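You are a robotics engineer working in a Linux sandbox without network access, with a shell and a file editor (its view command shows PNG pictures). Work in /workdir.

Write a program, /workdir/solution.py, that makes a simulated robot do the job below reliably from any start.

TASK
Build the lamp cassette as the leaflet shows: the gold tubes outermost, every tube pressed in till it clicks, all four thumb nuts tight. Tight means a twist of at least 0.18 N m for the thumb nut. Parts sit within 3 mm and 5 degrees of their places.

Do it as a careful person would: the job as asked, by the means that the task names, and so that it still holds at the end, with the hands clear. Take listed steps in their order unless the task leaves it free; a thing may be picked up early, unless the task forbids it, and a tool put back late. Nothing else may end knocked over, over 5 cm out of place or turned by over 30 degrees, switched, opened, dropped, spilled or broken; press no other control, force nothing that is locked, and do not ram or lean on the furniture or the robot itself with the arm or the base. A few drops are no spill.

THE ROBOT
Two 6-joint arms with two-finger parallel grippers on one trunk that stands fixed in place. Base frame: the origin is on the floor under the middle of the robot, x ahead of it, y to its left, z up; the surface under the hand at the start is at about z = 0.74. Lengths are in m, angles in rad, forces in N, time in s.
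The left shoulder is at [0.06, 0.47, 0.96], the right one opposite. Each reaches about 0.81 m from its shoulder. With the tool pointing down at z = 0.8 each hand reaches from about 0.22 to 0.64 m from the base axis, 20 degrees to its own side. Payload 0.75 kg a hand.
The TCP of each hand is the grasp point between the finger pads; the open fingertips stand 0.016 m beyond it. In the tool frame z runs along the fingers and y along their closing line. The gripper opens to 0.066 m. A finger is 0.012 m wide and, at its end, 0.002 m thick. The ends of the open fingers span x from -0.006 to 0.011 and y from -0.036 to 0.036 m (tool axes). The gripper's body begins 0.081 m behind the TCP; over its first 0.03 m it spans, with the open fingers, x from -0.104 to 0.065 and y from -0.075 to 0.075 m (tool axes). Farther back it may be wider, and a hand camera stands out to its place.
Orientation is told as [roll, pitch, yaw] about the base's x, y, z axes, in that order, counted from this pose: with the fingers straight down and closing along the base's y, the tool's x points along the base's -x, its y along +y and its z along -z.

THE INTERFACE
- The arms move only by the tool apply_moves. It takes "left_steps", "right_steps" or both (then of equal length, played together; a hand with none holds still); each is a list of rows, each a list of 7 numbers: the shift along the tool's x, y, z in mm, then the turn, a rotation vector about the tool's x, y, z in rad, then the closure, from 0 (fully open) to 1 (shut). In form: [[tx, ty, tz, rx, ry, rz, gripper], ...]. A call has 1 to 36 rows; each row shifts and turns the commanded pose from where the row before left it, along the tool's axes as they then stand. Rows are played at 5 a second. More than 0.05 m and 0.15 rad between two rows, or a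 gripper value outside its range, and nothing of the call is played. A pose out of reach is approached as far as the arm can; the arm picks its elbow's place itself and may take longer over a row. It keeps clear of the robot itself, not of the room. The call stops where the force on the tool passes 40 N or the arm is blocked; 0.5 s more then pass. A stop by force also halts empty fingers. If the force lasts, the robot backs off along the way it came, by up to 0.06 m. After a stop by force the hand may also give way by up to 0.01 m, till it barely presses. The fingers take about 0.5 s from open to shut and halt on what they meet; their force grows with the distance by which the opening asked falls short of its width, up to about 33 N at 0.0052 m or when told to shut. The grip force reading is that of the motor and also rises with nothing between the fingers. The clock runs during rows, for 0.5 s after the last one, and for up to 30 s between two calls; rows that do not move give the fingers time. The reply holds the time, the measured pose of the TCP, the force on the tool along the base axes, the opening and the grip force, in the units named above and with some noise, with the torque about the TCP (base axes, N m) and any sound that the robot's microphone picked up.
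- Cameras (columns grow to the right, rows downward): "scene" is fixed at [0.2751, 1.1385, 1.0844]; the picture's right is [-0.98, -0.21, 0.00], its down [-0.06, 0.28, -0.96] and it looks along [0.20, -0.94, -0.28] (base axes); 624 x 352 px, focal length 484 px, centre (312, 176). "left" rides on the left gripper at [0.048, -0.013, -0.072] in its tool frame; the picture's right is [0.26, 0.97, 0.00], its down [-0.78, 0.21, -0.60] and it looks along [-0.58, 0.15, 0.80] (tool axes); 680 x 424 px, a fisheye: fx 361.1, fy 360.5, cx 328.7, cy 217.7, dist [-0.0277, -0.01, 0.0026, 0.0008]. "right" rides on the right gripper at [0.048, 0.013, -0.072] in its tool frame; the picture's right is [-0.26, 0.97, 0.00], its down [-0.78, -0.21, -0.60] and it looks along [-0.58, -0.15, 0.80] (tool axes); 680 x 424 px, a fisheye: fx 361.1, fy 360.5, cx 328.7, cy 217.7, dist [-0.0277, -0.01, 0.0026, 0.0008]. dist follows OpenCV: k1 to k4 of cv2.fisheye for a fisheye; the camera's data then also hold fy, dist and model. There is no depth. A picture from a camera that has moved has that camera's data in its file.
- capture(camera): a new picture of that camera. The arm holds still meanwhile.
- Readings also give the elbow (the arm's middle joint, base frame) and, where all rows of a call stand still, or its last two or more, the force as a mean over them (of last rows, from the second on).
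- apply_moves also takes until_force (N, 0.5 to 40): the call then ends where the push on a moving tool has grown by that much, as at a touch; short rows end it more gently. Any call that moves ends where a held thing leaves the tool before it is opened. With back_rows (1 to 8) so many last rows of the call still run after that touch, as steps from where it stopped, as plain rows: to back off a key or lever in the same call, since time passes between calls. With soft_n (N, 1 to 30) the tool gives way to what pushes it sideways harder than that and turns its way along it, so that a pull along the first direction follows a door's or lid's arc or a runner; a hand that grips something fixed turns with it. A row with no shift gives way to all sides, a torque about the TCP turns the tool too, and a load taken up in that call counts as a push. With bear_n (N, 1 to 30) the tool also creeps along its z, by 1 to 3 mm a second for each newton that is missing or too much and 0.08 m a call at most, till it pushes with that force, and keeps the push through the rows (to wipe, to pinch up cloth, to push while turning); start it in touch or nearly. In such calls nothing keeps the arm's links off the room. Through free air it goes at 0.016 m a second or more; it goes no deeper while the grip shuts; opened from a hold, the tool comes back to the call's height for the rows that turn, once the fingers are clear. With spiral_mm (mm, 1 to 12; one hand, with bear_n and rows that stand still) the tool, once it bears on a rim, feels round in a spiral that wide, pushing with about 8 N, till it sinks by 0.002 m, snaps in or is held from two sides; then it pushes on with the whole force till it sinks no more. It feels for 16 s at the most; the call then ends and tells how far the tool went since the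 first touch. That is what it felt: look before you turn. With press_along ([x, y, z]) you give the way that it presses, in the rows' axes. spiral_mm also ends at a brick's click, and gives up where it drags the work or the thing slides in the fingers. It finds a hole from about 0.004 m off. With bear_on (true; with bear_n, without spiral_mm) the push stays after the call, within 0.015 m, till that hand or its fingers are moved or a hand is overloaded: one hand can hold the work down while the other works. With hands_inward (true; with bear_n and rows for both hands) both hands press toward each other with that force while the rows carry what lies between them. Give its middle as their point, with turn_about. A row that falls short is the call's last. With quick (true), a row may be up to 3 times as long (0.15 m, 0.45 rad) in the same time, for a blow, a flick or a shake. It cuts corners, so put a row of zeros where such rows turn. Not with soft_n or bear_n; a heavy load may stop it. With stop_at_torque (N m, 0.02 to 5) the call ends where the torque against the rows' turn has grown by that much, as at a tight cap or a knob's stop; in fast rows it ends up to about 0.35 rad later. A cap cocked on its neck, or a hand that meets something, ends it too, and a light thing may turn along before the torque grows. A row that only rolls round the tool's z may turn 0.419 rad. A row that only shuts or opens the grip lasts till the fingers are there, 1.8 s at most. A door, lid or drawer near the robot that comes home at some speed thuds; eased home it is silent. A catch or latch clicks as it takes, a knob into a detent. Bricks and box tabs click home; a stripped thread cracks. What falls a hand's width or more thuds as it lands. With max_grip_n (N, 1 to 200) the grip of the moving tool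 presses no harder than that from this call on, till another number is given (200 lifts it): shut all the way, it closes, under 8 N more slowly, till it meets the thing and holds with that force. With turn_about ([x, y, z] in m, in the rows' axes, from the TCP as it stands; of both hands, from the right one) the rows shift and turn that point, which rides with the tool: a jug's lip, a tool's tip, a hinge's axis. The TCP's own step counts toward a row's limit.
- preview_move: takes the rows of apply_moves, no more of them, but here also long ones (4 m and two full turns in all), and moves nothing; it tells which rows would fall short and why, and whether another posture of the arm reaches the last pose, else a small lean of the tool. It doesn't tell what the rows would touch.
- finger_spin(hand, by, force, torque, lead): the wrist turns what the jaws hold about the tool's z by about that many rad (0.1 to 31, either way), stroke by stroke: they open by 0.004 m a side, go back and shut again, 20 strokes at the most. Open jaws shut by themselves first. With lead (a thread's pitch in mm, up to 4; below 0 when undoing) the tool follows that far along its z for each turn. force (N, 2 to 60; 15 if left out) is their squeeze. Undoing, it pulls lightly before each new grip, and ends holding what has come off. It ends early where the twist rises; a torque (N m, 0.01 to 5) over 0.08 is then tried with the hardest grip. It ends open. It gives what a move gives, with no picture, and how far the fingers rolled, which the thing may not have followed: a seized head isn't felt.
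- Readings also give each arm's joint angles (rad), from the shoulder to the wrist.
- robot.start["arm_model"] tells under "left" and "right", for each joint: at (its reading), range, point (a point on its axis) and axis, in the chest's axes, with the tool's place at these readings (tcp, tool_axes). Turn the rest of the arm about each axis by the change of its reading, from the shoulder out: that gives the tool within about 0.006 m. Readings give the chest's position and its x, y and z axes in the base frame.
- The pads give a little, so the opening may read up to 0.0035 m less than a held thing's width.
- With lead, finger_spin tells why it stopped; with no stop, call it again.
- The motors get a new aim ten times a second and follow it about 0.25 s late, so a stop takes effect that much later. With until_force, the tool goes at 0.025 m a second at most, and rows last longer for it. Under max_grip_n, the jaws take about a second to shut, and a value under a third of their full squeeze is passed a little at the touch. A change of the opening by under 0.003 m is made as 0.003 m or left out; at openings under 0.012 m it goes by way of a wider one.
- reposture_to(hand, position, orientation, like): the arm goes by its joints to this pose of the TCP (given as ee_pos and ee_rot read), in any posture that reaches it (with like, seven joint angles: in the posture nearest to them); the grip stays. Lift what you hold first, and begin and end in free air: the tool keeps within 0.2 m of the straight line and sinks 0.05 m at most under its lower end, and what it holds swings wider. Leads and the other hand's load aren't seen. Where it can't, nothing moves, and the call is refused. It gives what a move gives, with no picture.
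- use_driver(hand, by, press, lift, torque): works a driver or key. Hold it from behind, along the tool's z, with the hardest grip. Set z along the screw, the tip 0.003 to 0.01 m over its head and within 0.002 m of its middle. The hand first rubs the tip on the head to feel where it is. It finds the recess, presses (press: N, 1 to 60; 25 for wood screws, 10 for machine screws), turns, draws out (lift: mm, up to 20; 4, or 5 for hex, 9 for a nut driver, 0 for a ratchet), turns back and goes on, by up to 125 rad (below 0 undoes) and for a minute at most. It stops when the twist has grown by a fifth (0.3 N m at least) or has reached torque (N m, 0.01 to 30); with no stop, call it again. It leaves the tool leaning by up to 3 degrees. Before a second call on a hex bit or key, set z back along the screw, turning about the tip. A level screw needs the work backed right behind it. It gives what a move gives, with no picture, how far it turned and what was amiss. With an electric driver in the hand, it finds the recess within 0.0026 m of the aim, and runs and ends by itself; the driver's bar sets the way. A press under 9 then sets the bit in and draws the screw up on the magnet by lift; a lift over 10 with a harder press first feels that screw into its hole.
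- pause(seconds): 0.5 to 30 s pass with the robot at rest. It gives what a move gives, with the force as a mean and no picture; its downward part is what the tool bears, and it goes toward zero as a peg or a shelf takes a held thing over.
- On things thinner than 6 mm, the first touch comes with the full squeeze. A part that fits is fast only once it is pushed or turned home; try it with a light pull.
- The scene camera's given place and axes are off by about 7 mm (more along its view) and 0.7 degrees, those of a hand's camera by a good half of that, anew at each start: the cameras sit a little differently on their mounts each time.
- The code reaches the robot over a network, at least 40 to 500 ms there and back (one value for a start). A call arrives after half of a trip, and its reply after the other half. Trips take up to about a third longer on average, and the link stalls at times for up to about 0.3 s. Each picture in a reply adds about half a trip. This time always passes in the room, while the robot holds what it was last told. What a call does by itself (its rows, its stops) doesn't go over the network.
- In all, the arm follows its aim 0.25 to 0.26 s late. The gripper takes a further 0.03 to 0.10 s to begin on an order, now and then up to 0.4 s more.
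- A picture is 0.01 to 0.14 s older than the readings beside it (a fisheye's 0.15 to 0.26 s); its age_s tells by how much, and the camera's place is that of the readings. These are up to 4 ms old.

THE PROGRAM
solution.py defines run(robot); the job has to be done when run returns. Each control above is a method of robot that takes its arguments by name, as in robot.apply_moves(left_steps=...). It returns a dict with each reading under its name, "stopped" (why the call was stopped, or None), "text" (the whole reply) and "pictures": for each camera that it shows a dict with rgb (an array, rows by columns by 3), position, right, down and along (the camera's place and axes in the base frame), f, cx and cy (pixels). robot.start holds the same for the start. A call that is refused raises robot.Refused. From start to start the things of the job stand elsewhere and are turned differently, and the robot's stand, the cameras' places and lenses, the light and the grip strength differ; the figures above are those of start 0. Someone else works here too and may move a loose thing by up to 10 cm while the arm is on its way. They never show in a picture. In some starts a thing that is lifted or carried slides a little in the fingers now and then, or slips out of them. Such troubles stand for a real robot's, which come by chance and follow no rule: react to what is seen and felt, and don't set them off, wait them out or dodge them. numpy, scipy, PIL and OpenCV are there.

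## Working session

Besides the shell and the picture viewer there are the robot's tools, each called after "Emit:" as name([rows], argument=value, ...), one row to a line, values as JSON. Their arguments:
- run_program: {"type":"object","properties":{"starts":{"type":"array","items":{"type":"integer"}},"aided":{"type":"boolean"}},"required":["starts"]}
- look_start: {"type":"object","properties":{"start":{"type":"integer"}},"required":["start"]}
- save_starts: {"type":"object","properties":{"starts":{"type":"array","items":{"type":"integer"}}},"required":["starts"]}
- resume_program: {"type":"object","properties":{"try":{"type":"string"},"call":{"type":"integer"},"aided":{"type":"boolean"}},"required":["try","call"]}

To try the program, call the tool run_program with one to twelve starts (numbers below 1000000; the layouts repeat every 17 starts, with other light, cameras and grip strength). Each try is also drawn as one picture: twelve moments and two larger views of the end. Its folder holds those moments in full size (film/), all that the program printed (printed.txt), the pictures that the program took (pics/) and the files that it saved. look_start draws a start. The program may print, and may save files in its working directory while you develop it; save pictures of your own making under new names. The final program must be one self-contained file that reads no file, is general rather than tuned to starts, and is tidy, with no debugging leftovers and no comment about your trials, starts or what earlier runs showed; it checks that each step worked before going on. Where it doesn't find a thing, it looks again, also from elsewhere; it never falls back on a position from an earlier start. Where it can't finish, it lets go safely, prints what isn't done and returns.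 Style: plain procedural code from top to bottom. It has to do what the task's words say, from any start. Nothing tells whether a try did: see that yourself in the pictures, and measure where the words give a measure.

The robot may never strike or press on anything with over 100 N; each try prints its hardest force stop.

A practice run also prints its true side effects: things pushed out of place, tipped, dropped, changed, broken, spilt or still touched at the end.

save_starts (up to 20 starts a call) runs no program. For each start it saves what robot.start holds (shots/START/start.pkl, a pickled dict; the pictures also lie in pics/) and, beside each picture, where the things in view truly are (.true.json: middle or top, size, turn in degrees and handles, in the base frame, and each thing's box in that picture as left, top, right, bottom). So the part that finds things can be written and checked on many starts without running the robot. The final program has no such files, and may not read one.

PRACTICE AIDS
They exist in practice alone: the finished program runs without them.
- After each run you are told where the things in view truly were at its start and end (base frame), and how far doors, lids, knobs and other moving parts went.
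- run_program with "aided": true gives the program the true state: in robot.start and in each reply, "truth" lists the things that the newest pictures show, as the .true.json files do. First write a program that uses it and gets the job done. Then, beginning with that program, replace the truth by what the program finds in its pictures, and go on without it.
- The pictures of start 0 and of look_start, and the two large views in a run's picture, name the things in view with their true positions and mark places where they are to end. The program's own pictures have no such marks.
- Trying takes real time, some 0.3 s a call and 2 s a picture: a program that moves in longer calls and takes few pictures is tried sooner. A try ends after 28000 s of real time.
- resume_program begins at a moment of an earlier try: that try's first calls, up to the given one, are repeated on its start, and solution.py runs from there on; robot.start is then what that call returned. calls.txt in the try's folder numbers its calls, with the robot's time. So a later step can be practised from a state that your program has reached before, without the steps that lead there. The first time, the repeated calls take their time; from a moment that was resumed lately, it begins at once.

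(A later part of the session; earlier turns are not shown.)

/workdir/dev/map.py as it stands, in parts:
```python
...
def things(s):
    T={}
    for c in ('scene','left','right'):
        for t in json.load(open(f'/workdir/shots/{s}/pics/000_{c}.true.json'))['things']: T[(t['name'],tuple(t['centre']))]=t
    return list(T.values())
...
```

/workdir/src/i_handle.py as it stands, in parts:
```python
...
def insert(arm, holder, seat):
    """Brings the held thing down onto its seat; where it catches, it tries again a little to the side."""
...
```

```bash
cd /workdir && cat src/g_survey.py src/h_plan.py src/y_parts.py
```

```text
# ---------------------------------------------------------------- looking round

BEARINGS = np.array([25, 5, -15, -33, -50, -66]) * DEG
ROUNDS = ((0.24, 0.34), (0.36, 0.30), (0.45, 0.2), (0.2, 0.24))


def side_of(arm):
    return np.sign(arm["shoulder"][1])


def other_arm(arm):
    return ARMS[HANDS[arm["name"] == "left"]]


def outlook(arm, bearing, radius, height):
    """A pose for looking at the bench; the bearing from the shoulder counts outwards."""
    yaw = bearing * side_of(arm)
    place = arm["shoulder"][:2] + radius * np.array([np.cos(yaw), np.sin(yaw)])
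    return tool_at([*place, TABLE + height], yaw, -10 * DEG)


def park(arm):
    tool = outlook(arm, 0, 0.24, 0.28)
    for _ in range(3):
        if np.linalg.norm((pose_of(arm) - tool)[:3, 3]) > 0.05:
            follow(arm, way_to(arm, tool))


def look_out(arm, tool):
    """Takes a picture from this pose and finds in it whatever lies on the table."""
    park(other_arm(arm))
    arm["grip"] = 0.0
    follow(arm, way_to(arm, tool))
    view = look(arm)
    for thing in named("housing", "cradle", "guard", "cover", "nut", "ruby", "gold"):
        if thing["parent"] is None and is_known(thing) and share_shown(view, thing, pose_of(thing)) > 0.5:
            locate(view, thing)
    absent = set()
    for thing in named("housing", "cradle", "guard", "cover", "nut", "ruby", "gold"):
        if thing["base"] is None and thing["name"] not in absent and not locate(view, thing):
            absent.add(thing["name"])
    return view


def survey():
    """Finds the parts, and maps where the table is bare."""
    views = []
    for radius, height in ROUNDS:
        views += [look_out(ARMS[hand], outlook(ARMS[hand], bearing, radius, height)) for hand in HANDS for bearing in BEARINGS]
        if all(is_known(thing) for thing in THINGS):
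            break
    SESSION["bare"] = False
    for view in views:
        view["arm"]["q"] = view["q"]
        SESSION["bare"] |= bare_table(view)
    note(SESSION["reply"])


def look_towards(place):
    """Looks at a place on the bench with the free hand that is nearer to it."""
    arm = min(ARMS.values(), key=lambda arm: np.linalg.norm(place - arm["shoulder"]) + (arm["load"] is not None))
    way = (place - arm["shoulder"])[:2]
    radius = np.clip(np.linalg.norm(way) - 0.15, 0.22, 0.45)
    return look_out(arm, outlook(arm, np.arctan2(way[1], way[0]) * side_of(arm), radius, 0.28))


def search(thing):
    """Looks for a lost thing, first where it was last seen and then all over the bench."""
    if not is_known(thing) and "last seen" in thing:
        look_towards(thing["last seen"])
    for radius, height in ROUNDS:
        for arm in ARMS.values():
            for bearing in BEARINGS:
                if not is_known(thing) and arm["load"] is None:
                    look_out(arm, outlook(arm, bearing, radius, height))
    if not is_known(thing):
        raise RuntimeError("the %s is nowhere to be seen" % thing["name"])


def spot(view, thing):
    """Fits a thing, and first what it lies on, to a picture; what isn't there is forgotten."""
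    root = root_of(thing)
    loosen(root, (1, 1, 0), (0, 0, 0.3 if root["period"] else 0))
    if not locate(view, root):
        forget(root)
    elif root is not thing and not refit(view, [thing]):
        forget(thing)
    return is_known(thing)


# ---------------------------------------------------------------- choosing grips and where the housing should stand

# For each part: the middle of its grip (mm), and for each way to take it the hand's yaw, the width (mm) and a penalty.
GRIPS = dict(ruby=((0, 0, 0), [(0, 11.4, 0)]), gold=((0, 0, 0), [(0, 11.4, 0)]), nut=((0, 0, 12.5), [(0, 25, 0)]),
             guard=((0, 0, 14), [(0, 11, 0), (90, 38.6, 0.5)]),
             cover=((8, 0, 12.5), [(180, 52, 0), (0, 52, 1.5), (90, 16, 10), (-90, 16, 10)]))
TUBES = ("ruby", "gold")
HOPELESS = 60
HAND_BODY = np.array([(x, y, -73) for x in np.linspace(-110, 70, 13) for y in np.linspace(-80, 80, 11)]) * MM
CAMERA_BODY = np.array([(x, y, z) for x in np.linspace(-26, 26, 5) for y in np.linspace(-26, 26, 5) for z in (-25, 4)]) * MM


def opening_for(thing, width):
    return width + (9.5 if thing["name"] in TUBES else 14) * MM


def grip_at(middle, yaw, lean=0.0):
    """The tool's pose with the middle of the pads' ends on this point."""
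    return tool_at(middle, yaw, lean) @ frame([0, 0, -FINGERTIP / 2 * MM])


def strain(arm, tool):
    """How awkward a pose is: near full stretch, the robot's trunk, the end of a joint's range or a straight wrist."""
    q = readings_for(arm, tool)
    span = max(np.linalg.norm(wrist_of(arm, pose)) for pose in (tool, linkage(arm, q)[0]))
    to_trunk = tool[0, 3] - 0.1 * tool[0, 2] - 0.03 * abs(tool[0, 1]) - 0.185
    to_stop = np.minimum(q - arm["limits"][:, 0], arm["limits"][:, 1] - q).min()
    excess = [(span - 0.55) / 0.0175, (span - 0.585) / 0.002, (0.025 - to_trunk) / 0.005, (0.35 - to_stop) / 0.04,
              (0.7 - q[4]) / 0.12]
    return (np.maximum(excess, 0) ** 2).sum() + (q[5] / 2.6) ** 4


def crowding(arm, tool, opening, spared):
    """A penalty for how near the hand comes to the table and to other things than the one it is after."""
    fingers = [finger["shape"]["point"][::3] + [0, finger["side"] * opening / 2, 0] for finger in arm["fingers"]]
    points = carry(tool, np.vstack(fingers + [HAND_BODY, carry(arm["mount"], CAMERA_BODY)]))
    gap = points[:, 2].min() - TABLE
    for thing in THINGS:
        if thing is not spared and is_known(thing):
            local, model = carry(inverse(pose_of(thing)), points), thing["shape"]
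            local = local[((local > model["low"] - 4 * MM) & (local < model["high"] + 4 * MM)).all(1)]
            if len(local):
                gap = min(gap, *[(local @ body["normals"].T - body["levels"]).max(1).min() for body in model["solids"]])
    return (max(3 * MM - gap, 0) / (0.6 * MM)) ** 2


def best_turn(arm, thing, pose, grip, width):
    """Of the turns that leave a thing the same, the one that suits this grip best: cost and turn."""
    rolls = np.arange(-30, 31, 10) * DEG if thing["name"] in TUBES else [0]
    turns = [frame(axes=rot_z(yaw) @ turn([angle, 0, 0])) for yaw in np.arange(0, 6.28, thing["period"] or 15 * DEG) for angle in rolls]
    tools = [pose @ turned @ grip for turned in turns]
    costs = np.array([strain(arm, tool) + (tool[2, 1] / 0.12) ** 2 for tool in tools])
    best = (np.inf, turns[costs.argmin()])
    for k in np.argsort(costs):
        if costs[k] < min(best[0], HOPELESS):
            cost = costs[k] + crowding(arm, tools[k], opening_for(thing, width), thing)
            best = min(best, (cost, turns[k]), key=first)
    return best


def grips_on(arm, thing):
    """The ways in which an arm can pick a thing up: cost, the tool's pose in the thing's frame, and width."""
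    middle, ways = GRIPS[thing["name"]]
    grips = []
    for yaw, width, penalty in ways:
        for lean in range(-20, 41, 5):
            grip = grip_at(np.multiply(middle, MM), yaw * DEG, lean * DEG)
            cost, turned = best_turn(arm, thing, pose_of(thing), grip, width * MM)
            grips.append((cost + penalty + (lean / 15) ** 2, turned @ grip, width * MM))
    return sorted([grip for grip in grips if grip[0] < HOPELESS], key=first)


def best_grip(arm, thing, grips, goal):
    """The grip that is best both for picking a thing up and for putting it into the goal's pose."""
    best = (np.inf, None, None)
    for cost, grip, width in grips:
        if cost < best[0]:
            best = min(best, (cost + best_turn(arm, thing, goal, grip, width)[0], grip, width), key=first)
    return best


def housing_axis(towards):
    """That way along the housing's own axes which is nearest to a direction of the base."""
    axes = np.vstack([np.eye(3)[:2], -np.eye(3)[:2]])
    return axes[(axes @ pose_of(the("housing"))[:3, :3].T @ towards).argmax()]


def in_the_way(shift):
    """The things on the table that the housing would meet on a shift along one of its axes."""
    housing = the("housing")
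    way, size = unit(shift), housing["shape"]["high"]
    across = np.cross(way, [0, 0, 1])
    found = []
    for thing in THINGS:
        if thing is not housing and thing["parent"] is None and is_known(thing):
            points = carry(seen_from(housing, thing), thing["shape"]["point"])
            ahead = points @ way - np.abs(way) @ size
            beside = np.abs(points @ across) - np.abs(across) @ size
            if ((ahead > 0) & (ahead < np.linalg.norm(shift) + 10 * MM) & (beside < (12 if thing["name"] == "nut" else 4) * MM)).any():
                found.append(thing)
    return found


def near_edge():
    """The x of the table's edge in front of the robot."""
    bare = SESSION["bare"][:, np.abs(bench_grid(MAP_CELL)[0, :, 1]) < 0.5]
    return BENCH[0, 0] + MAP_CELL * np.argmax(bare.mean(1) > 0.3)


def with_best_shift(arm, plan_for, spared=None):
    """The best plan for an arm, if need be with the housing pushed towards its side: that plan and the shift."""
    housing, way = the("housing"), housing_axis([0, side_of(arm), 0])
    best, base = plan_for() + (None,), housing["base"]
    for distance in np.arange(0.03, 0.3, 0.015):
        penalty = 8 + distance / 0.03
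        if penalty > best[0] or any(thing is not spared for thing in in_the_way(distance * way)):
            break
        housing["base"] = base @ frame(distance * way)
        if pose_of(housing)[0, 3] > near_edge() + 0.07:
            cost, *plan = plan_for()
            best = min(best, (cost + penalty, *plan, distance * way), key=first)
        housing["base"] = base
    return best


def free_place(arm, thing):
    """A pose for a thing on the bare table within easy reach, clear of other things and of the housing's ways."""
    grid, free = bench_grid(MAP_CELL)[..., :2], SESSION["bare"].astype(np.uint8)
    for other in THINGS:
        if other is not thing and other["parent"] is None and is_known(other):
            points = carry(pose_of(other), other["shape"]["point"])[:, :2]
            if other["name"] == "housing":
                points = np.vstack([points, points - [0.3, 0]])
            cv2.fillConvexPoly(free, cv2.convexHull(np.int32((points - BENCH[0]) / MAP_CELL)[:, ::-1]), 0)
    room = cv2.distanceTransform(free, cv2.DIST_L2, 3) * MAP_CELL - np.linalg.norm(thing["shape"]["high"][:2])
    reach = np.linalg.norm(grid - arm["shoulder"][:2], axis=2)
    awkward = np.maximum(reach - 0.5, 0) + np.maximum(0.25 - grid[..., 0], 0)
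    merit = np.minimum(room, 0.035) - awkward - 0.02 * np.linalg.norm(grid - pose_of(thing)[:2, 3], axis=2)
    return lying(thing, grid.reshape(-1, 2)[merit.argmax()], heading(pose_of(thing)))


# ---------------------------------------------------------------- the job

def slot(number, height):
    return frame(np.array([0, (number - 2.5) * PITCH, height]) * MM)


def set_up(robot):
    SESSION.update(robot=robot, reply=robot.start, heard="")
    FILTER.update(x=np.zeros(0), P=np.zeros((0, 0)))
    THINGS.clear()
    for hand in HANDS:
        set_up_arm(robot.start, hand)
        fit_fingers(make_view(ARMS[hand], robot.start["pictures"][hand]), 7)
    housing, cradle = new_thing("housing", housing_shape(), 24), new_thing("cradle", cradle_shape(), 16)
    new_thing("guard", guard_shape(), 4)
    for yaw in (0, np.pi):
        new_thing("cover", cover_shape(), 3, 2 * np.pi)
        seat = frame(axes=rot_z(yaw)) @ frame(np.array([STUD_X - HOLE_X, 0, COVER_SEAT]) * MM)
        put(new_thing("studs", studs_shape()), housing, seat)
    for _ in range(4):
        new_thing("nut", nut_shape(), 13, 0)
    for number in range(6):
        put(new_thing("tube", tube_shape("tube"), 8), cradle, slot(number, TUBE_IN_CRADLE), (1, 0.3, 0.2), (0, 0.1, 0.2))
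```

```bash
cd /workdir && cat src/i_handle.py src/z_job.py
```

```text
# ---------------------------------------------------------------- taking and placing

# For each part: how far above its seat it can first catch on something, and how far above it comes to rest (mm).
CATCH = dict(ruby=(5, 0), gold=(5, 0), guard=(8.3, 0), cover=(STUD_HEIGHT, 0), nut=(STUD_HEIGHT - PLATE, 6.2))


def still_holds(arm):
    """Whether the fingers are still apart by the load's width; a load that is gone is forgotten."""
    if arm["load"] is not None and abs(arm["width"] - arm["held width"]) > 4 * MM:
        forget(arm["load"])
        arm["load"] = None
    return arm["load"] is not None


def check_hold(view):
    """Fits the held thing to a picture, since it may have slid in the fingers."""
    arm = view["arm"]
    if still_holds(arm):
        loosen(arm["load"], (0.15, 0.05, 0.15), (0.1, 0.3, 0.1), pose_of(arm))
        refit_or_moved(view, arm["load"], (3, 0.2, 3), (1, 6, 1), pose_of(arm))
    return still_holds(arm)


def take(arm, thing, grip, width):
    """Picks a thing up. False if it wasn't where it was expected, or isn't in the hand afterwards."""
    park(other_arm(arm))
    arm["grip"], planned = closure(opening_for(thing, width)), pose_of(thing) @ grip
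    travel(arm, raised(planned, 0.07))
    for height in (0.028, 0):
        view = look(arm)
        fit_fingers(view)
        if not spot(view, thing):
            return False
        tool = pose_of(thing) @ grip
        if np.linalg.norm((tool - planned)[:3, 3]) > 0.02 or np.linalg.norm(turn_of(inverse(tool) @ planned)) > 8 * DEG:
            return False
        if not settle(arm, raised(tool, height), 1.5 * MM if height else 0.8 * MM):
            return False
    off = seen_from(arm, thing) @ grip
    set_opening(arm, 0)
    if abs(arm["width"] - width) > 4 * MM:
        set_opening(arm, opening_for(thing, width))
        loosen(thing, (5, 5, 0), (0, 0, 3 if thing["period"] else 0))
        return False
    put(thing, arm, frame(off[:3, 3] * [1, 0, 1], rot_y(turn_of(off)[1])) @ inverse(grip))
    loosen(thing, (0.8, 0.3, 0.8), (0.7, 1, 0.7), pose_of(arm))
    arm.update({"load": thing, "held width": arm["width"]})
    glide(arm, raised(pose_of(arm), 0.05))
    return check_hold(look(arm))


def tool_for(arm, pose):
    """The tool's pose that gives the held thing this pose."""
    return pose @ inverse(seen_from(arm, arm["load"]))


def let_go(arm, holder, base):
    """Opens the fingers round a thing that rests, and lifts the hand off it."""
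    thing = arm["load"]
    set_opening(arm, opening_for(thing, arm["held width"]))
    arm["load"] = None
    put(thing, holder, base, (1, 1, 0.3), (0.1, 0.1, 0.5 if thing["period"] else 0))
    glide(arm, raised(pose_of(arm), 0.045))


def set_down(arm):
    """Puts what the hand holds onto a free place on the table."""
    thing = arm["load"]
    goal = free_place(arm, thing)
    goal = goal @ best_turn(arm, thing, goal, seen_from(thing, arm), arm["held width"])[1]
    tool = tool_for(arm, goal)
    travel(arm, raised(tool, 5 * MM))
    sink(arm, 12 * MM)
    if still_holds(arm):
        let_go(arm, None, goal)
        put(thing, None, goal, (4, 4, 0.2), (0.05, 0.05, 3 if thing["period"] else 0))
        spot(look(arm), thing)


def inspect_seat(arm, holder):
    """Fits the held thing and the place where it is to go to a new picture."""
    view = look(arm)
    if not (check_hold(view) and spot(view, root_of(holder))):
        return False
    if holder["parent"] is not None:
        refit(view, [holder], 0.35)
    return True


def clicked():
    return "snap" in SESSION["heard"] or "click" in SESSION["heard"]


def press_home(arm):
    """Pushes the held tube down ever harder, till it has clicked."""
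    aim = arm["aim"]
    for force in (8, 12, 16, 20, 24, 28):
        if clicked() or not play(arm, [aim + bearing_aim(arm, [0, 0, -force])], 2, 0.3):
            break
    play(arm, [aim], 1, 0.3)


def height_over(holder, seat, thing):
    return (seen_from(holder, thing) - seat)[2, 3]


def insert(arm, holder, seat):
    """Brings the held thing down onto its seat; where it catches, it tries again a little to the side."""
    thing = arm["load"]
    catch, rest = np.array(CATCH[thing["name"]]) * MM
    for attempt in range(18):
        if attempt % 6 == 0:
            for _ in range(2):
                tool = tool_for(arm, raised(pose_of(holder) @ seat, catch + 7 * MM))
                if not (settle(arm, tool, 1.5 * MM) and inspect_seat(arm, holder)):
                    return False
        radius, angle = 0.55 * MM * np.sqrt(attempt), 2.4 * attempt
        aside = frame([radius * np.cos(angle), radius * np.sin(angle), 0])
        arrive(arm, tool_for(arm, raised(pose_of(holder) @ seat @ aside, catch + 0.7 * MM)))
        sink(arm, catch - rest + 3 * MM)
        if not still_holds(arm):
            return False
        if height_over(holder, seat, thing) < rest + 3.5 * MM:
            if not inspect_seat(arm, holder):
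                return False
            if height_over(holder, seat, thing) < rest + 3.5 * MM:
                return True
            glide(arm, tool_for(arm, raised(pose_of(holder) @ seat, catch + 20 * MM)))
    return False


def sits(view, thing, seat):
    """Whether a picture shows a part in this seat on its holder."""
    if not spot(view, root_of(thing)):
        return False
    if not refit_or_moved(view, thing, (3, 3, 3), (2, 2, 2 if thing["period"] else 0)):
        forget(thing)
        return False
    off = inverse(seat) @ seen_from(thing["parent"], thing)
    return np.hypot(*off[:2, 3]) < 3.5 * MM and off[2, 3] < 3 * MM and np.linalg.norm(turn_of(off)) < 4 * DEG


def place(arm, holder, seat):
    """Puts the held thing into its seat, lets go and checks that it sits there."""
    thing = arm["load"]
    catch, rest = np.array(CATCH[thing["name"]]) * MM
    seat = seat @ best_turn(arm, thing, pose_of(holder) @ seat, seen_from(thing, arm), arm["held width"])[1]
    park(other_arm(arm))
    loosen(the("housing"), (2, 2, 0.1), (0.02, 0.02, 0.5))
    if holder["parent"] is not None:
        put(holder, holder["parent"], holder["base"], (0.6, 0.6, 0.3), (0, 0, 0.3))
    aside = np.eye(4)
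    if thing["name"] == "cover":
        aside[0, 3] = -12 * MM if seen_from(thing, arm)[0, 0] > 0 else 36 * MM
    for height in (45 * MM, 28 * MM):
        tool = tool_for(arm, raised(pose_of(holder) @ seat @ aside, catch + height))
        (travel if miss(arm, tool) > 0.02 else arrive)(arm, tool)
        if not inspect_seat(arm, holder):
            return False
    SESSION["heard"] = ""
    if not insert(arm, holder, seat):
        return False
    if thing["name"] in TUBES:
        press_home(arm)
    let_go(arm, holder, raised(seat, rest))
    thing["home"] = sits(look(arm), thing, raised(seat, rest)) and (clicked() or thing["name"] not in TUBES)
    return thing["home"]


# ---------------------------------------------------------------- moving the housing

def shove(arm, shift, from_inside=False):
    """Slides the housing along one of its axes with the open fingers: behind it, or inside its leading wall.
    The joints' aims allow for the drag, so that the soft arm pushes level and doesn't pin the housing down."""
    housing, way = the("housing"), unit(shift)
    park(other_arm(arm))
    goal = carry(pose_of(housing), shift)
    if from_inside:
        wall, top = (97, COVER_SEAT) if way[0] else (109, GUARD_SEAT)
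        start = (way * (wall - 19) + [0, 0, top - 13 + FINGERTIP]) * MM
    else:
        start = -way * (np.abs(way) @ housing["shape"]["high"] + 21 * MM) + [0, 0, (24 + FINGERTIP) * MM]
    yaw = np.arctan2(way[1], way[0])
    for drag in (10, 13, 17):
        hand = min((tool_at(start, yaw + flip) for flip in (0, np.pi)), key=lambda hand: strain(arm, pose_of(housing) @ hand))
        arm["grip"] = closure(0.063)
        travel(arm, raised(pose_of(housing) @ hand, 0.05))
        if not spot(look(arm), housing):
            search(housing)
            continue
        pose = pose_of(housing)
        distance, ahead = carry(inverse(pose), goal) @ way, pose[:3, :3] @ way
        if distance < 12 * MM:
            break
        if arrive(arm, pose @ hand) and glide(arm, pose @ frame(way * 12 * MM) @ hand, 0.15):
            give = bearing_aim(arm, drag * ahead + [0, 0, 2])
            aims = aims_along(arm, line_to(arm, pose @ frame(way * (distance + 10 * MM)) @ hand))
            play(arm, [aim + give for aim in aims], 1, 0.15)
            moved = max((seen_from(housing, arm)[:3, 3] - start) @ way - 10 * MM, 0)
            put(housing, None, pose @ frame(way * moved), (5, 5, 0.2), (0.05, 0.05, 2))
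            glide(arm, frame(ahead * -8 * MM) @ pose_of(arm))
            if moved > distance - 12 * MM:
                break
    look_towards(pose_of(housing)[:3, 3])


# ---------------------------------------------------------------- tightening

STROKE = 2.7
TIGHT = 0.18


def stance(arm, nut):
    """The tool upright round a nut, with its last joint at the start of a stroke."""
    middle = carry(pose_of(nut), [0, 0, 14.5 * MM])
    return grip_at(middle, readings_for(arm, grip_at(middle, 0))[5] + STROKE)


def twist_reading(arm):
    return -np.dot(SESSION["reply"][arm["name"] + "_torque"], pose_of(arm)[:3, 2])


def twists_on(arm, count):
    """Turns on in small steps, and gives the mean reading of the twist."""
    readings = []
    for _ in range(count):
        roll(arm, 0.05)
        readings.append(twist_reading(arm))
    return np.mean(readings)


def is_down(nut):
    return seen_from(nut["parent"], nut)[2, 3] < (PLATE + 2.5) * MM


def tighten(arm, nut):
    """Screws a nut down stroke by stroke, then twists it slowly till the measured twist is well over the mark."""
    park(other_arm(arm))
    arm["grip"], snug, best = closure(0.038), False, 0
    travel(arm, raised(stance(arm, nut), 0.03))
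    loosen(the("housing"), (2, 2, 0.1), (0.02, 0.02, 0.5))
    view = look(arm)
    fit_fingers(view)
    if not spot(view, nut):
        return False
    for _ in range(16):
        arrive(arm, stance(arm, nut))
        loosen(nut, (0.2, 0.2, 1), (0, 0, 0))
        if not spot(look(arm), nut):
            return False
        if not settle(arm, stance(arm, nut), 1.5 * MM):
            continue
        snug = snug and is_down(nut)
        friction = twists_on(arm, 5) if snug else 0
        set_opening(arm, 0)
        if snug:
            for _ in range(6):
                best = max(best, twists_on(arm, 3) - friction)
                if best > TIGHT + 0.1:
                    break
        if best < TIGHT + 0.04:
            snug = not roll(arm, STROKE - arm["aim"][5], stop_at_torque=0.12)
        set_opening(arm, 0.038)
        if best > TIGHT + 0.04:
            break
        roll(arm, -STROKE - arm["aim"][5])
    glide(arm, raised(pose_of(arm), 0.03))
    return best > TIGHT + 0.04
def bring_housing_near():
    """Draws the housing to where the hands reach all of it; nuts that lie in its way are put aside first."""
    housing, arm = the("housing"), ARMS["left"]
    for _ in range(10):
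        search(housing)
        surplus = pose_of(housing)[0, 3] - max(near_edge() + 0.105, 0.36)
        if -0.02 < surplus < 0.015:
            return
        shift = housing_axis([-surplus, 0, 0]) * abs(surplus)
        nuts = [thing for thing in in_the_way(shift) if thing["name"] == "nut"]
        if nuts:
            grips = grips_on(arm, nuts[0])
            if grips and take(arm, nuts[0], *grips[0][1:]):
                set_down(arm)
            search(nuts[0])
            continue
        while in_the_way(shift) and np.linalg.norm(shift) > 0.015:
            shift *= 0.9
        if in_the_way(shift):
            return
        shove(arm, shift, from_inside=True)


def sort_tubes():
    """Tells the ruby tubes from the gold ones."""
    cradle, tubes = the("cradle"), named("tube")
    for attempt in range(4):
        search(cradle)
        view = look_towards(pose_of(cradle)[:3, 3] + RANDOM.normal(0, 0.03 * attempt, 3))
        colours = [colour_of(view, tube) for tube in tubes]
        if colours.count("ruby") == 4 and colours.count("gold") == 2:
            break
    missing = ["ruby"] * (4 - colours.count("ruby")) + ["gold"] * (2 - colours.count("gold"))
    if len(missing) != sum(colour not in TUBES for colour in colours):
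        raise RuntimeError("the tubes' colours can't be told apart")
    for tube, colour in zip(tubes, colours):
        if colour not in TUBES:
            colour = missing.pop()
            forget(tube)
        tube.update(name=colour, shape=tube_shape(colour))


def plan_part(name, holder, seat):
    """The best choice of a part of this kind and of an arm: cost, grip, width, shift of the housing, arm and part."""
    plans = []
    for thing in named(name):
        for arm in ARMS.values():
            grips = [] if thing["home"] else grips_on(arm, thing)
            if grips:
                plan = with_best_shift(arm, lambda: best_grip(arm, thing, grips, pose_of(holder) @ seat), thing)
                plans.append(plan + (arm, thing))
    return min(plans, key=first, default=(np.inf,))


def deliver(arm, holder, seat):
    """Takes the held part to its seat; the other hand first pushes the housing within reach if need be."""
    def cost():
        return best_turn(arm, arm["load"], pose_of(holder) @ seat, seen_from(arm["load"], arm), arm["held width"])[:1]
    for _ in range(5):
        search(the("housing"))
        if not still_holds(arm):
            return False
        effort, shift = with_best_shift(arm, cost)
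        if effort > HOPELESS:
            break
        if shift is not None:
            shove(other_arm(arm), shift)
        elif place(arm, holder, seat):
            return True
    if still_holds(arm):
        set_down(arm)
    return False


def install(name, holder, seat):
    """Fits one part of this kind into a seat."""
    for _ in range(8):
        for thing in [the("housing")] + named(name):
            search(root_of(thing))
        cost, *plan = plan_part(name, holder, seat)
        if cost > HOPELESS:
            raise RuntimeError("a %s part or its seat is out of reach" % name)
        grip, width, _, arm, thing = plan
        if take(arm, thing, grip, width) and deliver(arm, holder, seat):
            return
    raise RuntimeError("a %s part won't go into its seat" % name)


def plan_twist(nut):
    """The arm that is best placed to tighten a nut: cost, shift of the housing and arm."""
    def cost(arm):
        return min(strain(arm, grip_at(pose_of(nut)[:3, 3], yaw)) for yaw in (-np.pi / 2, np.pi / 2)),
    return min((with_best_shift(arm, lambda: cost(arm)) + (arm,) for arm in ARMS.values()), key=first)


def tighten_nut(nut):
    for _ in range(5):
        search(the("housing"))
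        cost, shift, arm = plan_twist(nut)
        if shift is not None:
            shove(other_arm(arm), shift)
        elif cost < HOPELESS and tighten(arm, nut):
            return
    raise RuntimeError("a thumb nut isn't tight")


def build():
    housing = the("housing")
    survey()
    bring_housing_near()
    sort_tubes()
    for number in (1, 2, 3, 4):
        install("ruby", housing, slot(number, TUBE_IN_CLIPS))
    for number in (0, 5):
        install("gold", housing, slot(number, TUBE_IN_CLIPS))
    install("guard", housing, frame([0, 0, GUARD_SEAT * MM]))
    ends = sorted(named("studs"), key=lambda studs: -pose_of(studs)[:2, 3].sum())
    for studs in ends:
        install("cover", studs, np.eye(4))
    for studs in ends:
        for y in (-STUD_Y, STUD_Y):
            install("nut", studs, frame(np.array([HOLE_X, y, PLATE]) * MM))
    for nut in sorted(named("nut"), key=lambda nut: np.linalg.norm(pose_of(nut)[:3, 3] - ARMS["left"]["shoulder"])):
        tighten_nut(nut)


def run(robot):
    set_up(robot)
    try:
        build()
        print("The lamp cassette is built.")
    except RuntimeError as trouble:
        print("The lamp cassette isn't finished:", trouble)
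    for arm in ARMS.values():
        if still_holds(arm):
            set_down(arm)
        park(arm)
```

```bash
cd /workdir && cat dev/wrap.py dev/trace.py dev/core.py dev/p.py dev/plan.py dev/sub.py build.sh; cat x/push.py; ls runs | tail -8; ls dev x
```

```text
import pickle as _pk,traceback as _tb,time as _tm,os as _os
np.set_printoptions(precision=2,suppress=True,linewidth=200)
LOG=[];FITS=[]
def _extra(r): return [l for l in r['text'].split('\n') if l and not l.startswith(('time','stops so far','left_','right_','chest','left joints allow','right joints allow'))]
class _Proxy:
    def __init__(s,robot): s.r=robot;s.start=robot.start;s.Refused=robot.Refused;LOG.append(('start',robot.start,None))
    def __getattr__(s,n):
        def f(**k):
            try: r=getattr(s.r,n)(**k)
            except s.Refused as e:
                LOG.append(('refused',{'refused':str(e)},(n,k)));print('   [%d %s] REFUSED'%(len(LOG)-1,n),str(e)[:300]);raise
            LOG.append(('',r,(n,k)))
            if n not in('capture','preview_move') and (_extra(r) or r['stopped']): print('   [%d t=%.0f %s]'%(len(LOG)-1,r['time'],n),(' | '.join(_extra(r)) or r['stopped'])[:260])
            return r
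        return f
def say(*a): print('[%d t=%.0f]'%(len(LOG)-1,SESSION['reply']['time']),*a)
def six(p): return np.r_[p[:3,3]/MM,turn_of(p)/DEG]
def cal(a):
    x=FILTER['x'];return 'off %s sag %s stand %s seat %s %s lens %s'%(x[a['offset']]/DEG,x[a['sag']]/DEG,x[a['stand']]/MM,x[a['seat'][:3]]/MM,x[a['seat'][3:]]/DEG,x[a['lens']]*[1,1,1,1,100])
def tag(t): return t['name']+(str([id(o) for o in THINGS].index(id(t))) if 'slot' in t else '')
def true_of(th):
    key={'tube':'tube','studs':'housing'}.get(th['name'],th['name']);p=pose_of(th)[:3,3]
    for e in LOG[::-1]:
        T=[t for t in e[1].get('truth') or [] if key in t['name']]
        if 'pictures' in e[1] and e[1]['pictures']:
            if not T: return None
            t=min(T,key=lambda t:np.linalg.norm(np.array(t['centre'])-p));return t['centre'],t['yaw'],t['tilt']
def snapshot():
    return dict(x=FILTER['x'].copy(),T=[(t['name'],pose_of(t) if is_known(t) else None) for t in THINGS],width={h:a['width'] for h,a in ARMS.items()})
SNAP={}
_fit=fit
def fit(view,things,*a,**k):
    b=inverse(pose_of(view['arm']))@pose_of(things[0]);q=_fit(view,things,*a,**k);c=inverse(pose_of(view['arm']))@pose_of(things[0])
    FITS.append('%s %s %s'%(tag(things[0]),q and '%.2f'%q,np.round((c-b)[:3,3]/MM,1)));return q
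def flush():
    if FITS:
        i=max(k for k,e in enumerate(LOG) if e[1].get('pictures'));print('   <%d>'%i,' | '.join(FITS));FITS.clear();SNAP[i]=snapshot()
_note=note
def note(reply):
    flush();return _note(reply)
def checkpoint(name):
    _pk.dump((ARMS,THINGS,FILTER,{k:v for k,v in SESSION.items() if k not in('robot','reply')}),open('ck_%s.pkl'%name,'wb'));say('checkpoint',name)
def restore(robot,run,name):
    a,t,f,w=_pk.load(open('/workdir/runs/%s/ck_%s.pkl'%(run,name),'rb'))
    ARMS.update(a);THINGS[:]=t;FILTER.update(f);SESSION.update(w);SESSION.update(robot=robot,reply=robot.start,heard='')
if _os.path.exists('/workdir/dev/trace.py'): exec(open('/workdir/dev/trace.py').read())
_run=run
def run(robot):
    t0=_tm.time()
    try: _run(_Proxy(robot))
    except Exception: print(_tb.format_exc())
    flush();_pk.dump(LOG,open('log.pkl','wb'));_pk.dump((SNAP,ARMS,THINGS),open('snap.pkl','wb'))
    print('calls %d pictures %d real %.0f cpu %.0f'%(len(LOG),sum(bool(e[1].get('pictures')) for e in LOG),_tm.time()-t0,_tm.process_time()))
import json as _json
STEP=[0];RESUME=None
if _os.path.exists('/workdir/dev/resume.json'): RESUME=_json.load(open('/workdir/dev/resume.json'))
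def _top(f):
    def g(*a,**k):
        STEP[0]+=1
        if RESUME and STEP[0]<RESUME[1]: return
        flush();checkpoint(str(STEP[0]));say('=====',f.__name__,[x if isinstance(x,str) else tag(x) for x in a if not isinstance(x,np.ndarray)]);return f(*a,**k)
    return g
survey,bring_housing_near,sort_tubes,install,tighten_nut=map(_top,(survey,bring_housing_near,sort_tubes,install,tighten_nut))
_set_up=set_up
def set_up(robot):
    if RESUME: restore(robot,RESUME[0],str(RESUME[1]))
    else: _set_up(robot)
def _after(name,msg):
    f=globals()[name]
    def g(*a,**k):
        r=f(*a,**k);flush()
        try: m=msg(r,*a,**k)
        except Exception as e: m='trace error %r'%e
        if m: say(name,m)
        return r
    globals()[name]=g
CUR={}
def _err(arm):
    th=arm['load']
    if th is None or 'seat' not in CUR: return ''
    e=inverse(CUR['seat'])@seen_from(CUR['holder'],th)
    if th['period']: e=e@frame(axes=rot_z(-round(heading(e)/th['period'])*th['period']))
    else: e=e@frame(axes=rot_z(-heading(e)))
    return 'err %s'%six(e)
_place=place
def place(arm,holder,seat):
    CUR.update(holder=holder,seat=seat);th=arm['load'];r=_place(arm,holder,seat);flush()
    say('place',tag(th),r,is_known(th) and is_known(holder) and (six(inverse(seat)@seen_from(holder,th))[:5],true_of(th)));CUR.clear();return r
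_after('plan_part',lambda r,*a:'cost %.1f'%r[0]+(' %s %s lean %.0f width %.0f shift %s'%(r[4]['name'],tag(r[5]),-np.degrees(np.arcsin(r[1][2,0])),r[2]/MM,r[3]) if len(r)>1 and r[1] is not None else ''))
_after('plan_twist',lambda r,*a:'cost %.1f %s %s'%(r[0],r[1],r[2]['name']))
_after('take',lambda r,arm,th,g,w:'%s %s width %.1f in hand %s'%(tag(th),r,arm['width']/MM,six(seen_from(arm,th)@g) if r else ''))
_after('inspect_seat',lambda r,arm,h:'%s %s'%(r,_err(arm) if r else ''))
_after('shove',lambda r,arm,sh,**k:'%s -> %s true %s'%(sh,is_known(the('housing')) and (pose_of(the('housing'))[:2,3]/MM,heading(pose_of(the('housing')))/DEG),is_known(the('housing')) and true_of(the('housing'))))
_after('sort_tubes',lambda r:str([t['name'] for t in named('ruby','gold')]))
_after('twists_on',lambda r,arm,n:'%.3f q %.2f'%(r,arm['q'][5]))
_after('tighten',lambda r,arm,n:'%s %s'%(r,is_known(n) and (seen_from(n['parent'],n)[:3,3]/MM,true_of(n))))
_after('forget',lambda r,th:tag(th))
_after('settle',lambda r,arm,tool,*a:'%s miss %.2f'%(r,miss(arm,tool)/MM) if miss(arm,tool)>1.6*MM or not r else '')
_sink=sink;_swing=swing;ZS=[]
def swing(arm,aim):
    r=_swing(arm,aim);ZS.append(pose_of(arm)[:3,3]/MM);return r
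def sink(arm,depth,*a,**k):
    e0=_err(arm);ZS.clear();p=pose_of(arm)[:3,3]/MM;_sink(arm,depth,*a,**k)
    say('sink from',e0,'dz',np.round([z[2]-p[2] for z in ZS],1),'dxy',np.round([np.linalg.norm((z-p)[:2]) for z in ZS[:3]],1),'to',_err(arm))
import glob,pickle,sys,os,time
for _f in sorted(glob.glob('/workdir/src/[a-y]_*.py')): exec(compile(open(_f).read(),_f,'exec'))
np.set_printoptions(precision=2,suppress=True,linewidth=200)
def reset(start):
    ARMS.clear();THINGS.clear();FILTER.update(x=np.zeros(0),P=np.zeros((0,0)))
    for h in HANDS: set_up_arm(start,h)
def pics(run):
    L=pickle.load(open(f'/workdir/runs/{run}/log.pkl','rb'));out=[];last=L[0][1]
    for e in L[1:]:
        r=e[1]
        if 'left_ee_pos' in r: last=r
        for c,p in r.get('pictures',{}).items(): out.append(dict(tag=e[0],cam=c,pic=p,r=last,truth=r.get('truth')))
    return L[0][1],out
def viewof(e):
    a=ARMS[e['cam']];a['width']=e['r'][e['cam']+'_grip_width'];return make_view(a,e['pic'])
def canvas(view,sc=1.5):
    im=(255*(view['rgb'][:,:,::-1]/255.)**0.7).astype(np.uint8)
    return cv2.resize(im,None,fx=sc,fy=sc,interpolation=cv2.INTER_CUBIC)
def dots(im,view,uv,good=None):
    sc=im.shape[1]/view['size'][0]
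    for i,p in enumerate(uv): cv2.circle(im,(int((p[0]+.5)*sc*16-8),int((p[1]+.5)*sc*16-8)),13,(0,255,0) if good is None or good[i]>0.4 else (255,0,255),-1,cv2.LINE_AA,4)
    return im
def sheet(ims,cols,out,rot=True):
    ims=[i[::-1,::-1] if rot else i for i in ims]
    while len(ims)%cols: ims.append(ims[0]*0)
    cv2.imwrite(out,np.vstack([np.hstack(ims[i:i+cols]) for i in range(0,len(ims),cols)]))
def cal(a):
    x=FILTER['x'];return 'off %s sag %s stand %s seat %s %s lens %s'%(x[a['offset']]/DEG,x[a['sag']]/DEG,x[a['stand']]/MM,x[a['seat'][:3]]/MM,x[a['seat'][3:]]/DEG,x[a['lens']]*[1,1,1,1,100])
def load(run,ck):
    global G
    G=pickle.load(open(f'/workdir/runs/{run}/log.pkl','rb'));a,t,f,w=pickle.load(open(f'/workdir/runs/{run}/ck_{ck}.pkl','rb'))
    ARMS.update(a);THINGS[:]=t;FILTER.update(f);SESSION.update(w);SESSION['heard']=''
def at(i):
    note([x[1] for x in G[:i] if 'left_ee_pos' in x[1]][-1]);cam=G[i][2][1]['camera'];return make_view(ARMS[cam],G[i][1]['pictures'][cam])
def six(p): return np.r_[p[:3,3]/MM,turn_of(p)/DEG]
def relsig(arm,th):
    p,s=pose_and_slopes(th);s=s-camera_and_slopes(arm)[1];s=np.vstack([point_slopes(s,p[:3,3])/MM,s[3:]/DEG]);return np.sqrt(np.diag(s@FILTER['P']@s.T))
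def calsig(a):
    x=np.sqrt(np.diag(FILTER['P']));return 'off %s sag %s seat %s %s'%(x[a['offset']]/DEG,x[a['sag']]/DEG,x[a['seat'][:3]]/MM,x[a['seat'][3:]]/DEG)
# p.py run [from] [to] [width]: condensed print of a run's log; only the best fit per thing
import sys,re
run=sys.argv[1];a=int(sys.argv[2]) if len(sys.argv)>2 else 0;b=int(sys.argv[3]) if len(sys.argv)>3 else 1e9;W=int(sys.argv[4]) if len(sys.argv)>4 else 220
n=0;L=[]
for l in open(f'/workdir/runs/{run}/printed.txt'):
    l=l.rstrip();m=re.match(r'\s*[\[<](\d+)',l)
    if m: n=int(m.group(1))
    if not a<=n<=b or 'checkpoint' in l: continue
    if l.startswith('   <'):
        best={}
        for f in l.split('> ',1)[1].split(' | '):
            k,q=f.split()[:2];q=0 if q=='None' else float(q)
            if k not in best or q>best[k][0]: best[k]=(q,f)
        l='  <%d> '%n+'|'.join(v[1] for v in best.values())
    l=re.sub(r'np.float64|array','',l);l=re.sub(r'\[ +','[',re.sub(r'  +',' ',l));print(l[:W])
# dry run of the planner on the true layouts
exec(open('/workdir/dev/core.py').read());exec(open('/workdir/src/z_job.py').read())
sys.path.insert(0,'dev');import map as M
class R: pass
def shove(arm,shift,from_inside=False):
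    H=the('housing');H['base']=H['base']@frame(shift);print('[shove %s %.0f -> %s]'%(arm['name'][0],np.linalg.norm(shift)/MM,pose_of(H)[:2,3]),end=' ')
def take(arm,thing,grip,width):
    put(thing,arm,inverse(grip));arm.update({'load':thing,'held width':width,'width':width});arm['g']=grip;return True
def set_down(arm):
    th=arm['load'];g=free_place(arm,th);put(th,None,g);arm['load']=None;print('[aside %s]'%g[:2,3],end=' ')
def place(arm,holder,seat):
    th=arm['load'];put(th,holder,seat);th['home']=True;arm['load']=None;return True
_pp=plan_part
def plan_part(name,holder,seat):
    p=_pp(name,holder,seat)
    if len(p)>1 and p[1] is not None: print('%s%s:%.0f/%d/%d'%(name[0],p[4]['name'][0].upper(),p[0],round(np.degrees(np.arcsin(p[1][2,0]))*-1),p[2]/MM),end=' ')
    return p
def still_holds(arm): return arm['load'] is not None
def tighten(arm,nut): print('T%s:%.0f'%(arm['name'][0].upper(),plan_twist(nut)[0]),end=' ');return True
def survey(): pass
def sort_tubes():
    for t,c in zip(named('tube'),['ruby']*4+['gold']*2): t['name']=c
for s in map(int,sys.argv[1:]):
    r=R();r.start=pickle.load(open(f'shots/{s}/start.pkl','rb'));set_up(r);FILTER['x'][:]=0;T=M.things(s);t0=time.time()
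    for t in T:
        for th in THINGS:
            if th['base'] is None and th['name'] in t['name']: put(th,None,lying(th,t['centre'],t['yaw']*DEG));break
    edge=min(t['centre'][0] for t in T if 'nut' in t['name'])-0.04;g=bench_grid(MAP_CELL)
    SESSION['bare']=(g[...,0]>edge)&(g[...,1]<0.7)&(g[...,1]>-0.6)
    print(s,end=': ')
    try: build()
    except RuntimeError as e: print('FAIL',e,end='')
    print(' %.0fs'%(time.time()-t0),flush=True)
def sub(f,a,b,n=1):
    f='/workdir/'+f;s=open(f).read();assert a in s,(f,a);open(f,'w').write(s.replace(a,b,n if n else -1))
def between(f,a,b,new):
    f='/workdir/'+f;s=open(f).read();i=s.index(a);j=s.index(b,i+1) if b else len(s);open(f,'w').write(s[:i]+new+s[j:])
#!/bin/bash
# build.sh [experiment.py]: development build with logging
cd /workdir
if [ -n "$1" ]; then cat src/[a-y]_*.py x/common.py $1 dev/wrap.py > solution.py; else cat src/[a-z]_*.py dev/wrap.py > solution.py; fi
python3 -m py_compile solution.py
bring_housing_near=sort_tubes=install=tighten_nut=plan_part=plan_twist=lambda *a:None
def run(robot):
    set_up(robot);arm=ARMS['left'];housing=the('housing')
    for b in BEARINGS[2:]: look_out(arm,outlook(arm,b,0.24,0.34))
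    for mode in ('level','up','soft','bear','tips'):
        way=housing_axis([0,-1,0]);yaw=np.arctan2(way[1],way[0])
        start=-way*(np.abs(way)@housing['shape']['high']+21*MM)+[0,0,(24+FINGERTIP)*MM]
        hand=min((tool_at(start,yaw+f) for f in (0,np.pi)),key=lambda h:strain(arm,pose_of(housing)@h))
        if mode=='tips': hand=frame(start+way*3*MM,turn(np.cross(way,[0,0,1])*20*DEG))@frame(axes=hand[:3,:3])
        arm['grip']=closure(0.063);travel(arm,raised(pose_of(housing)@hand,0.05));spot(look(arm),housing);pose=pose_of(housing);ahead=pose[:3,:3]@way
        arrive(arm,pose@hand);p0=pose_of(arm)[:3,3];glide(arm,pose@frame(way*8*MM)@hand,0.15);say('=====',mode,true_of(housing))
        def rep(t):
            r=SESSION['reply'];d=(pose_of(arm)[:3,3]-p0)/MM;c=(linkage(arm,arm['aim'])[0]-linkage(arm,arm['q'])[0])[:3,3]/MM
            print(t,'along %.1f x %.1f z %.1f'%(d@ahead,d[0],d[2]),'cmd-q',c,'F',r['left_ft_force'],'dq',(arm['aim']-arm['q'])*1e3)
            return d@ahead
        rep('touch');base=linkage(arm,arm['aim'])[0]
        if mode in('level','up','tips'):
            for k in range(1,16):
                t=frame(ahead*4*MM*k+[0,0,(mode=='up')*min(k*3,21)*MM])@base
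                ok=play(arm,[joints_for(arm,t)],2,0.15)
                if rep(k)>26 or not ok: break
        else:
            loc=base[:3,:3].T@ahead
            for k in range(3):
                if mode=='soft': r=note(robot.apply_moves(left_steps=[list(np.r_[loc*2.5,0,0,0,arm['grip']])]*8,soft_n=2))
                else: r=note(robot.apply_moves(left_steps=[[0,0,0,0,0,0,arm['grip']]]*10,bear_n=10+5*k,press_along=loc.tolist()))
                if rep(k)>26 or r['stopped']: break
            arm['aim']=arm['q']
        glide(arm,frame(ahead*-8*MM)@pose_of(arm));loosen(housing,(10,10,0),(0,0,2));look_towards(pose_of(housing)[:3,3]);say(true_of(housing))
034_start16
035_start16
036_start16
037_start17
037_start26
037_start29
037_start33
038_start26
dev:
ba0.py
ba1.py
ba2.py
ba3.py
ba4.py
ba5.py
cam.py
core.py
crop.py
dims.py
em.py
ex.py
f1.py
f2.py
fit.py
g1.py
g2.py
g3.py
g4.py
g5.py
k2.py
kin.py
lib0.py
lib1.py
map.py
mk.py
n1.py
n2.py
n3.py
ov.py
p.py
plan.py
plot.py
rc.py
resume.old
room.py
s1.py
s2.py
sheet.py
sub.py
t1.py
t2.py
t3.py
t4.py
trace.py
tv.py
wrap.py
z1.py

x:
common.py
cover2.py
cover3.py
cover4.py
guard1.py
noise.py
nut1.py
nut2.py
nut3.py
nut4.py
push.py
raw.py
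repost.py
servo.py
survey.py
sv.py
trunk.py
tube1.py
```

```bash
cd /workdir && ./build.sh && cat dev/map.py | head -50 && ls v d | head -60 && python3 - <<'E'
import sys;sys.path.insert(0,'dev');import map as M
for s in range(17):
    T=M.things(s)
    print(s,' '.join('%s(%.0f,%.0f,%.0f)'%(t['name'].split()[-1][:5] if 'nut' not in t['name'] else 'n',t['centre'][0]*1e3,t['centre'][1]*1e3,t['yaw']) for t in T if 'tube' not in t['name']))
E
```

```text
import json,numpy as np,cv2,glob,sys
def things(s):
    T={}
    for c in ('scene','left','right'):
        for t in json.load(open(f'/workdir/shots/{s}/pics/000_{c}.true.json'))['things']: T[(t['name'],tuple(t['centre']))]=t
    return list(T.values())
if __name__=='__main__':
  ims=[]
  for s in range(17):
    im=np.full((250,400,3),255,np.uint8);sc=280
    P=lambda x,y:(int(215-y*sc),int(265-x*sc))
    for sy in (0.47,-0.47): cv2.circle(im,P(0.06,sy),int(0.57*sc),(200,200,255),1)
    for t in things(s):
        c=np.array(t['centre']);a=np.radians(t['yaw']);R=np.array([[np.cos(a),-np.sin(a)],[np.sin(a),np.cos(a)]]);h=np.array(t['size'][:2])/2
        if 'tube' in t['name']: continue
        col={'cassette housing':(0,0,0),'wire guard':(255,0,0),'end cover':(0,160,220),'thumb nut':(0,0,255),'lamp cradle':(0,90,130)}.get(t['name'],(150,150,150))
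        cv2.polylines(im,[np.array([P(*(c[:2]+R@(h*k))) for k in ((1,1),(1,-1),(-1,-1),(-1,1))])],True,col,1)
        if 'housing' in t['name']:
            for k in ((1,1),(1,-1),(-1,-1),(-1,1)): cv2.circle(im,P(*(c[:2]+R@(np.array([0.11,0.08])*k))),2,(0,150,0),-1)
    cv2.putText(im,str(s),(5,20),0,0.7,(0,0,0),2);cv2.line(im,P(0.2,0.8),P(0.2,-0.7),(220,220,220));cv2.line(im,P(0.3,0.8),P(0.3,-0.7),(220,220,220));cv2.line(im,P(0.1,0),P(0.9,0),(220,220,220))
    cv2.rectangle(im,(0,0),(399,249),(0,0,0));ims.append(im)
  ims+= [ims[0]*0+255]*3
  cv2.imwrite('v/map.png',np.vstack([np.hstack(ims[i:i+4]) for i in range(0,20,4)]))
d:
004_start15
008_start15
011_start16
012_start16
025_start16
027_start16
dims.pkl
g3.txt
hfit.pkl
hfit2.pkl
x15.pkl

v:
C.png
G.png
T.png
a.png
b.png
c.png
map.png
o.png
s.png
s1.png
sc0.png
sc1.png
sc2.png
0 housi(486,50,180) guard(435,-199,-107) cover(608,548,36) cover(589,-470,101) n(324,428,-132) n(308,189,96) n(285,55,-25) n(302,272,18) cradl(463,289,-94) leafl(797,73,-100)
1 housi(536,99,-94) guard(512,-146,-91) cover(483,607,-144) cover(530,-351,91) n(404,406,-73) n(343,350,100) n(398,298,5) n(362,188,47) cradl(545,355,-90)
2 housi(433,60,-92) guard(491,-219,-90) cover(497,533,87) cover(364,-375,-83) n(246,365,153) n(248,170,-133) n(404,446,170) n(265,254,79) cradl(449,311,-89) leafl(740,38,-85)
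3 housi(460,100,-90) guard(534,-183,8) cover(529,506,-93) cover(387,-359,87) n(309,302,-147) n(366,566,-167) n(366,493,148) n(637,94,-39) cradl(465,354,-90)
4 housi(503,149,80) guard(635,-137,-178) cover(504,552,-92) cover(497,-248,-3) n(344,512,-133) n(566,669,-100) n(378,363,151) n(476,633,-112) cradl(545,405,-90)
5 housi(443,47,-85) guard(437,-186,-90) cover(346,548,77) cover(382,-434,-60) n(597,343,3) n(245,406,-158) n(259,202,56) n(265,43,-96) cradl(440,327,-85) leafl(742,38,-100)
6 housi(485,32,-97) guard(426,-242,-90) cover(470,455,-90) cover(578,-425,102) n(312,127,-133) n(317,348,-23) n(320,436,122) n(351,262,-92) cradl(509,301,-85)
7 housi(443,106,-88) guard(433,-142,-95) cover(488,612,83) cover(363,-366,-74) n(259,123,16) n(667,391,-84) n(247,489,69) n(260,246,142) cradl(431,394,-95) leafl(739,101,-83)
8 housi(446,93,-84) guard(458,-143,-89) cover(420,505,-90) cover(443,-368,29) n(406,609,158) n(254,240,-93) n(270,181,-16) n(251,13,-111) cradl(466,363,-89) leafl(735,64,-89)
9 housi(512,107,1) guard(465,-167,-116) cover(576,582,105) cover(539,-397,-51) n(379,487,92) n(326,373,-147) n(332,280,50) n(321,161,135) cradl(508,355,-89)
10 housi(481,97,-89) guard(578,-185,-112) cover(574,578,78) cover(613,-375,85) n(340,509,138) n(379,422,4) n(339,318,99) n(384,307,8) cradl(555,361,-103)
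11 housi(484,38,-19) guard(419,-233,90) cover(469,522,97) cover(494,-457,-72) n(287,390,95) n(289,466,-170) n(377,443,-43) n(308,261,-140) cradl(495,305,-90) leafl(771,-57,-91)
12 housi(521,173,-79) guard(533,-64,-90) cover(550,614,-93) cover(509,-292,-28) n(500,719,145) n(341,581,-75) n(407,507,119) n(348,524,-179) cradl(555,455,-85)
13 housi(482,30,-85) guard(494,-241,108) cover(485,525,91) cover(497,-450,-81) n(285,311,-177) n(306,-37,-64) n(313,223,-160) n(297,403,164) cradl(463,303,-91)
14 housi(516,86,-1) guard(483,-145,-87) cover(483,612,-40) cover(630,-368,-111) n(391,473,-104) n(389,425,4) n(357,142,-77) n(350,215,82) cradl(539,346,-90)
15 housi(325,153,179) guard(407,-73,84) cover(426,629,-66) cover(363,-325,-157) n(210,402,-114) n(230,479,-161) n(510,266,-135) n(203,315,39) cradl(383,408,-84) leafl(662,65,-95)
16 housi(399,74,-1) guard(446,-159,-83) cover(454,577,7) cover(430,-389,-128) n(266,442,-104) n(376,578,-103) n(267,494,154) n(247,254,47) cradl(431,319,-96) leafl(697,222,-87)
```

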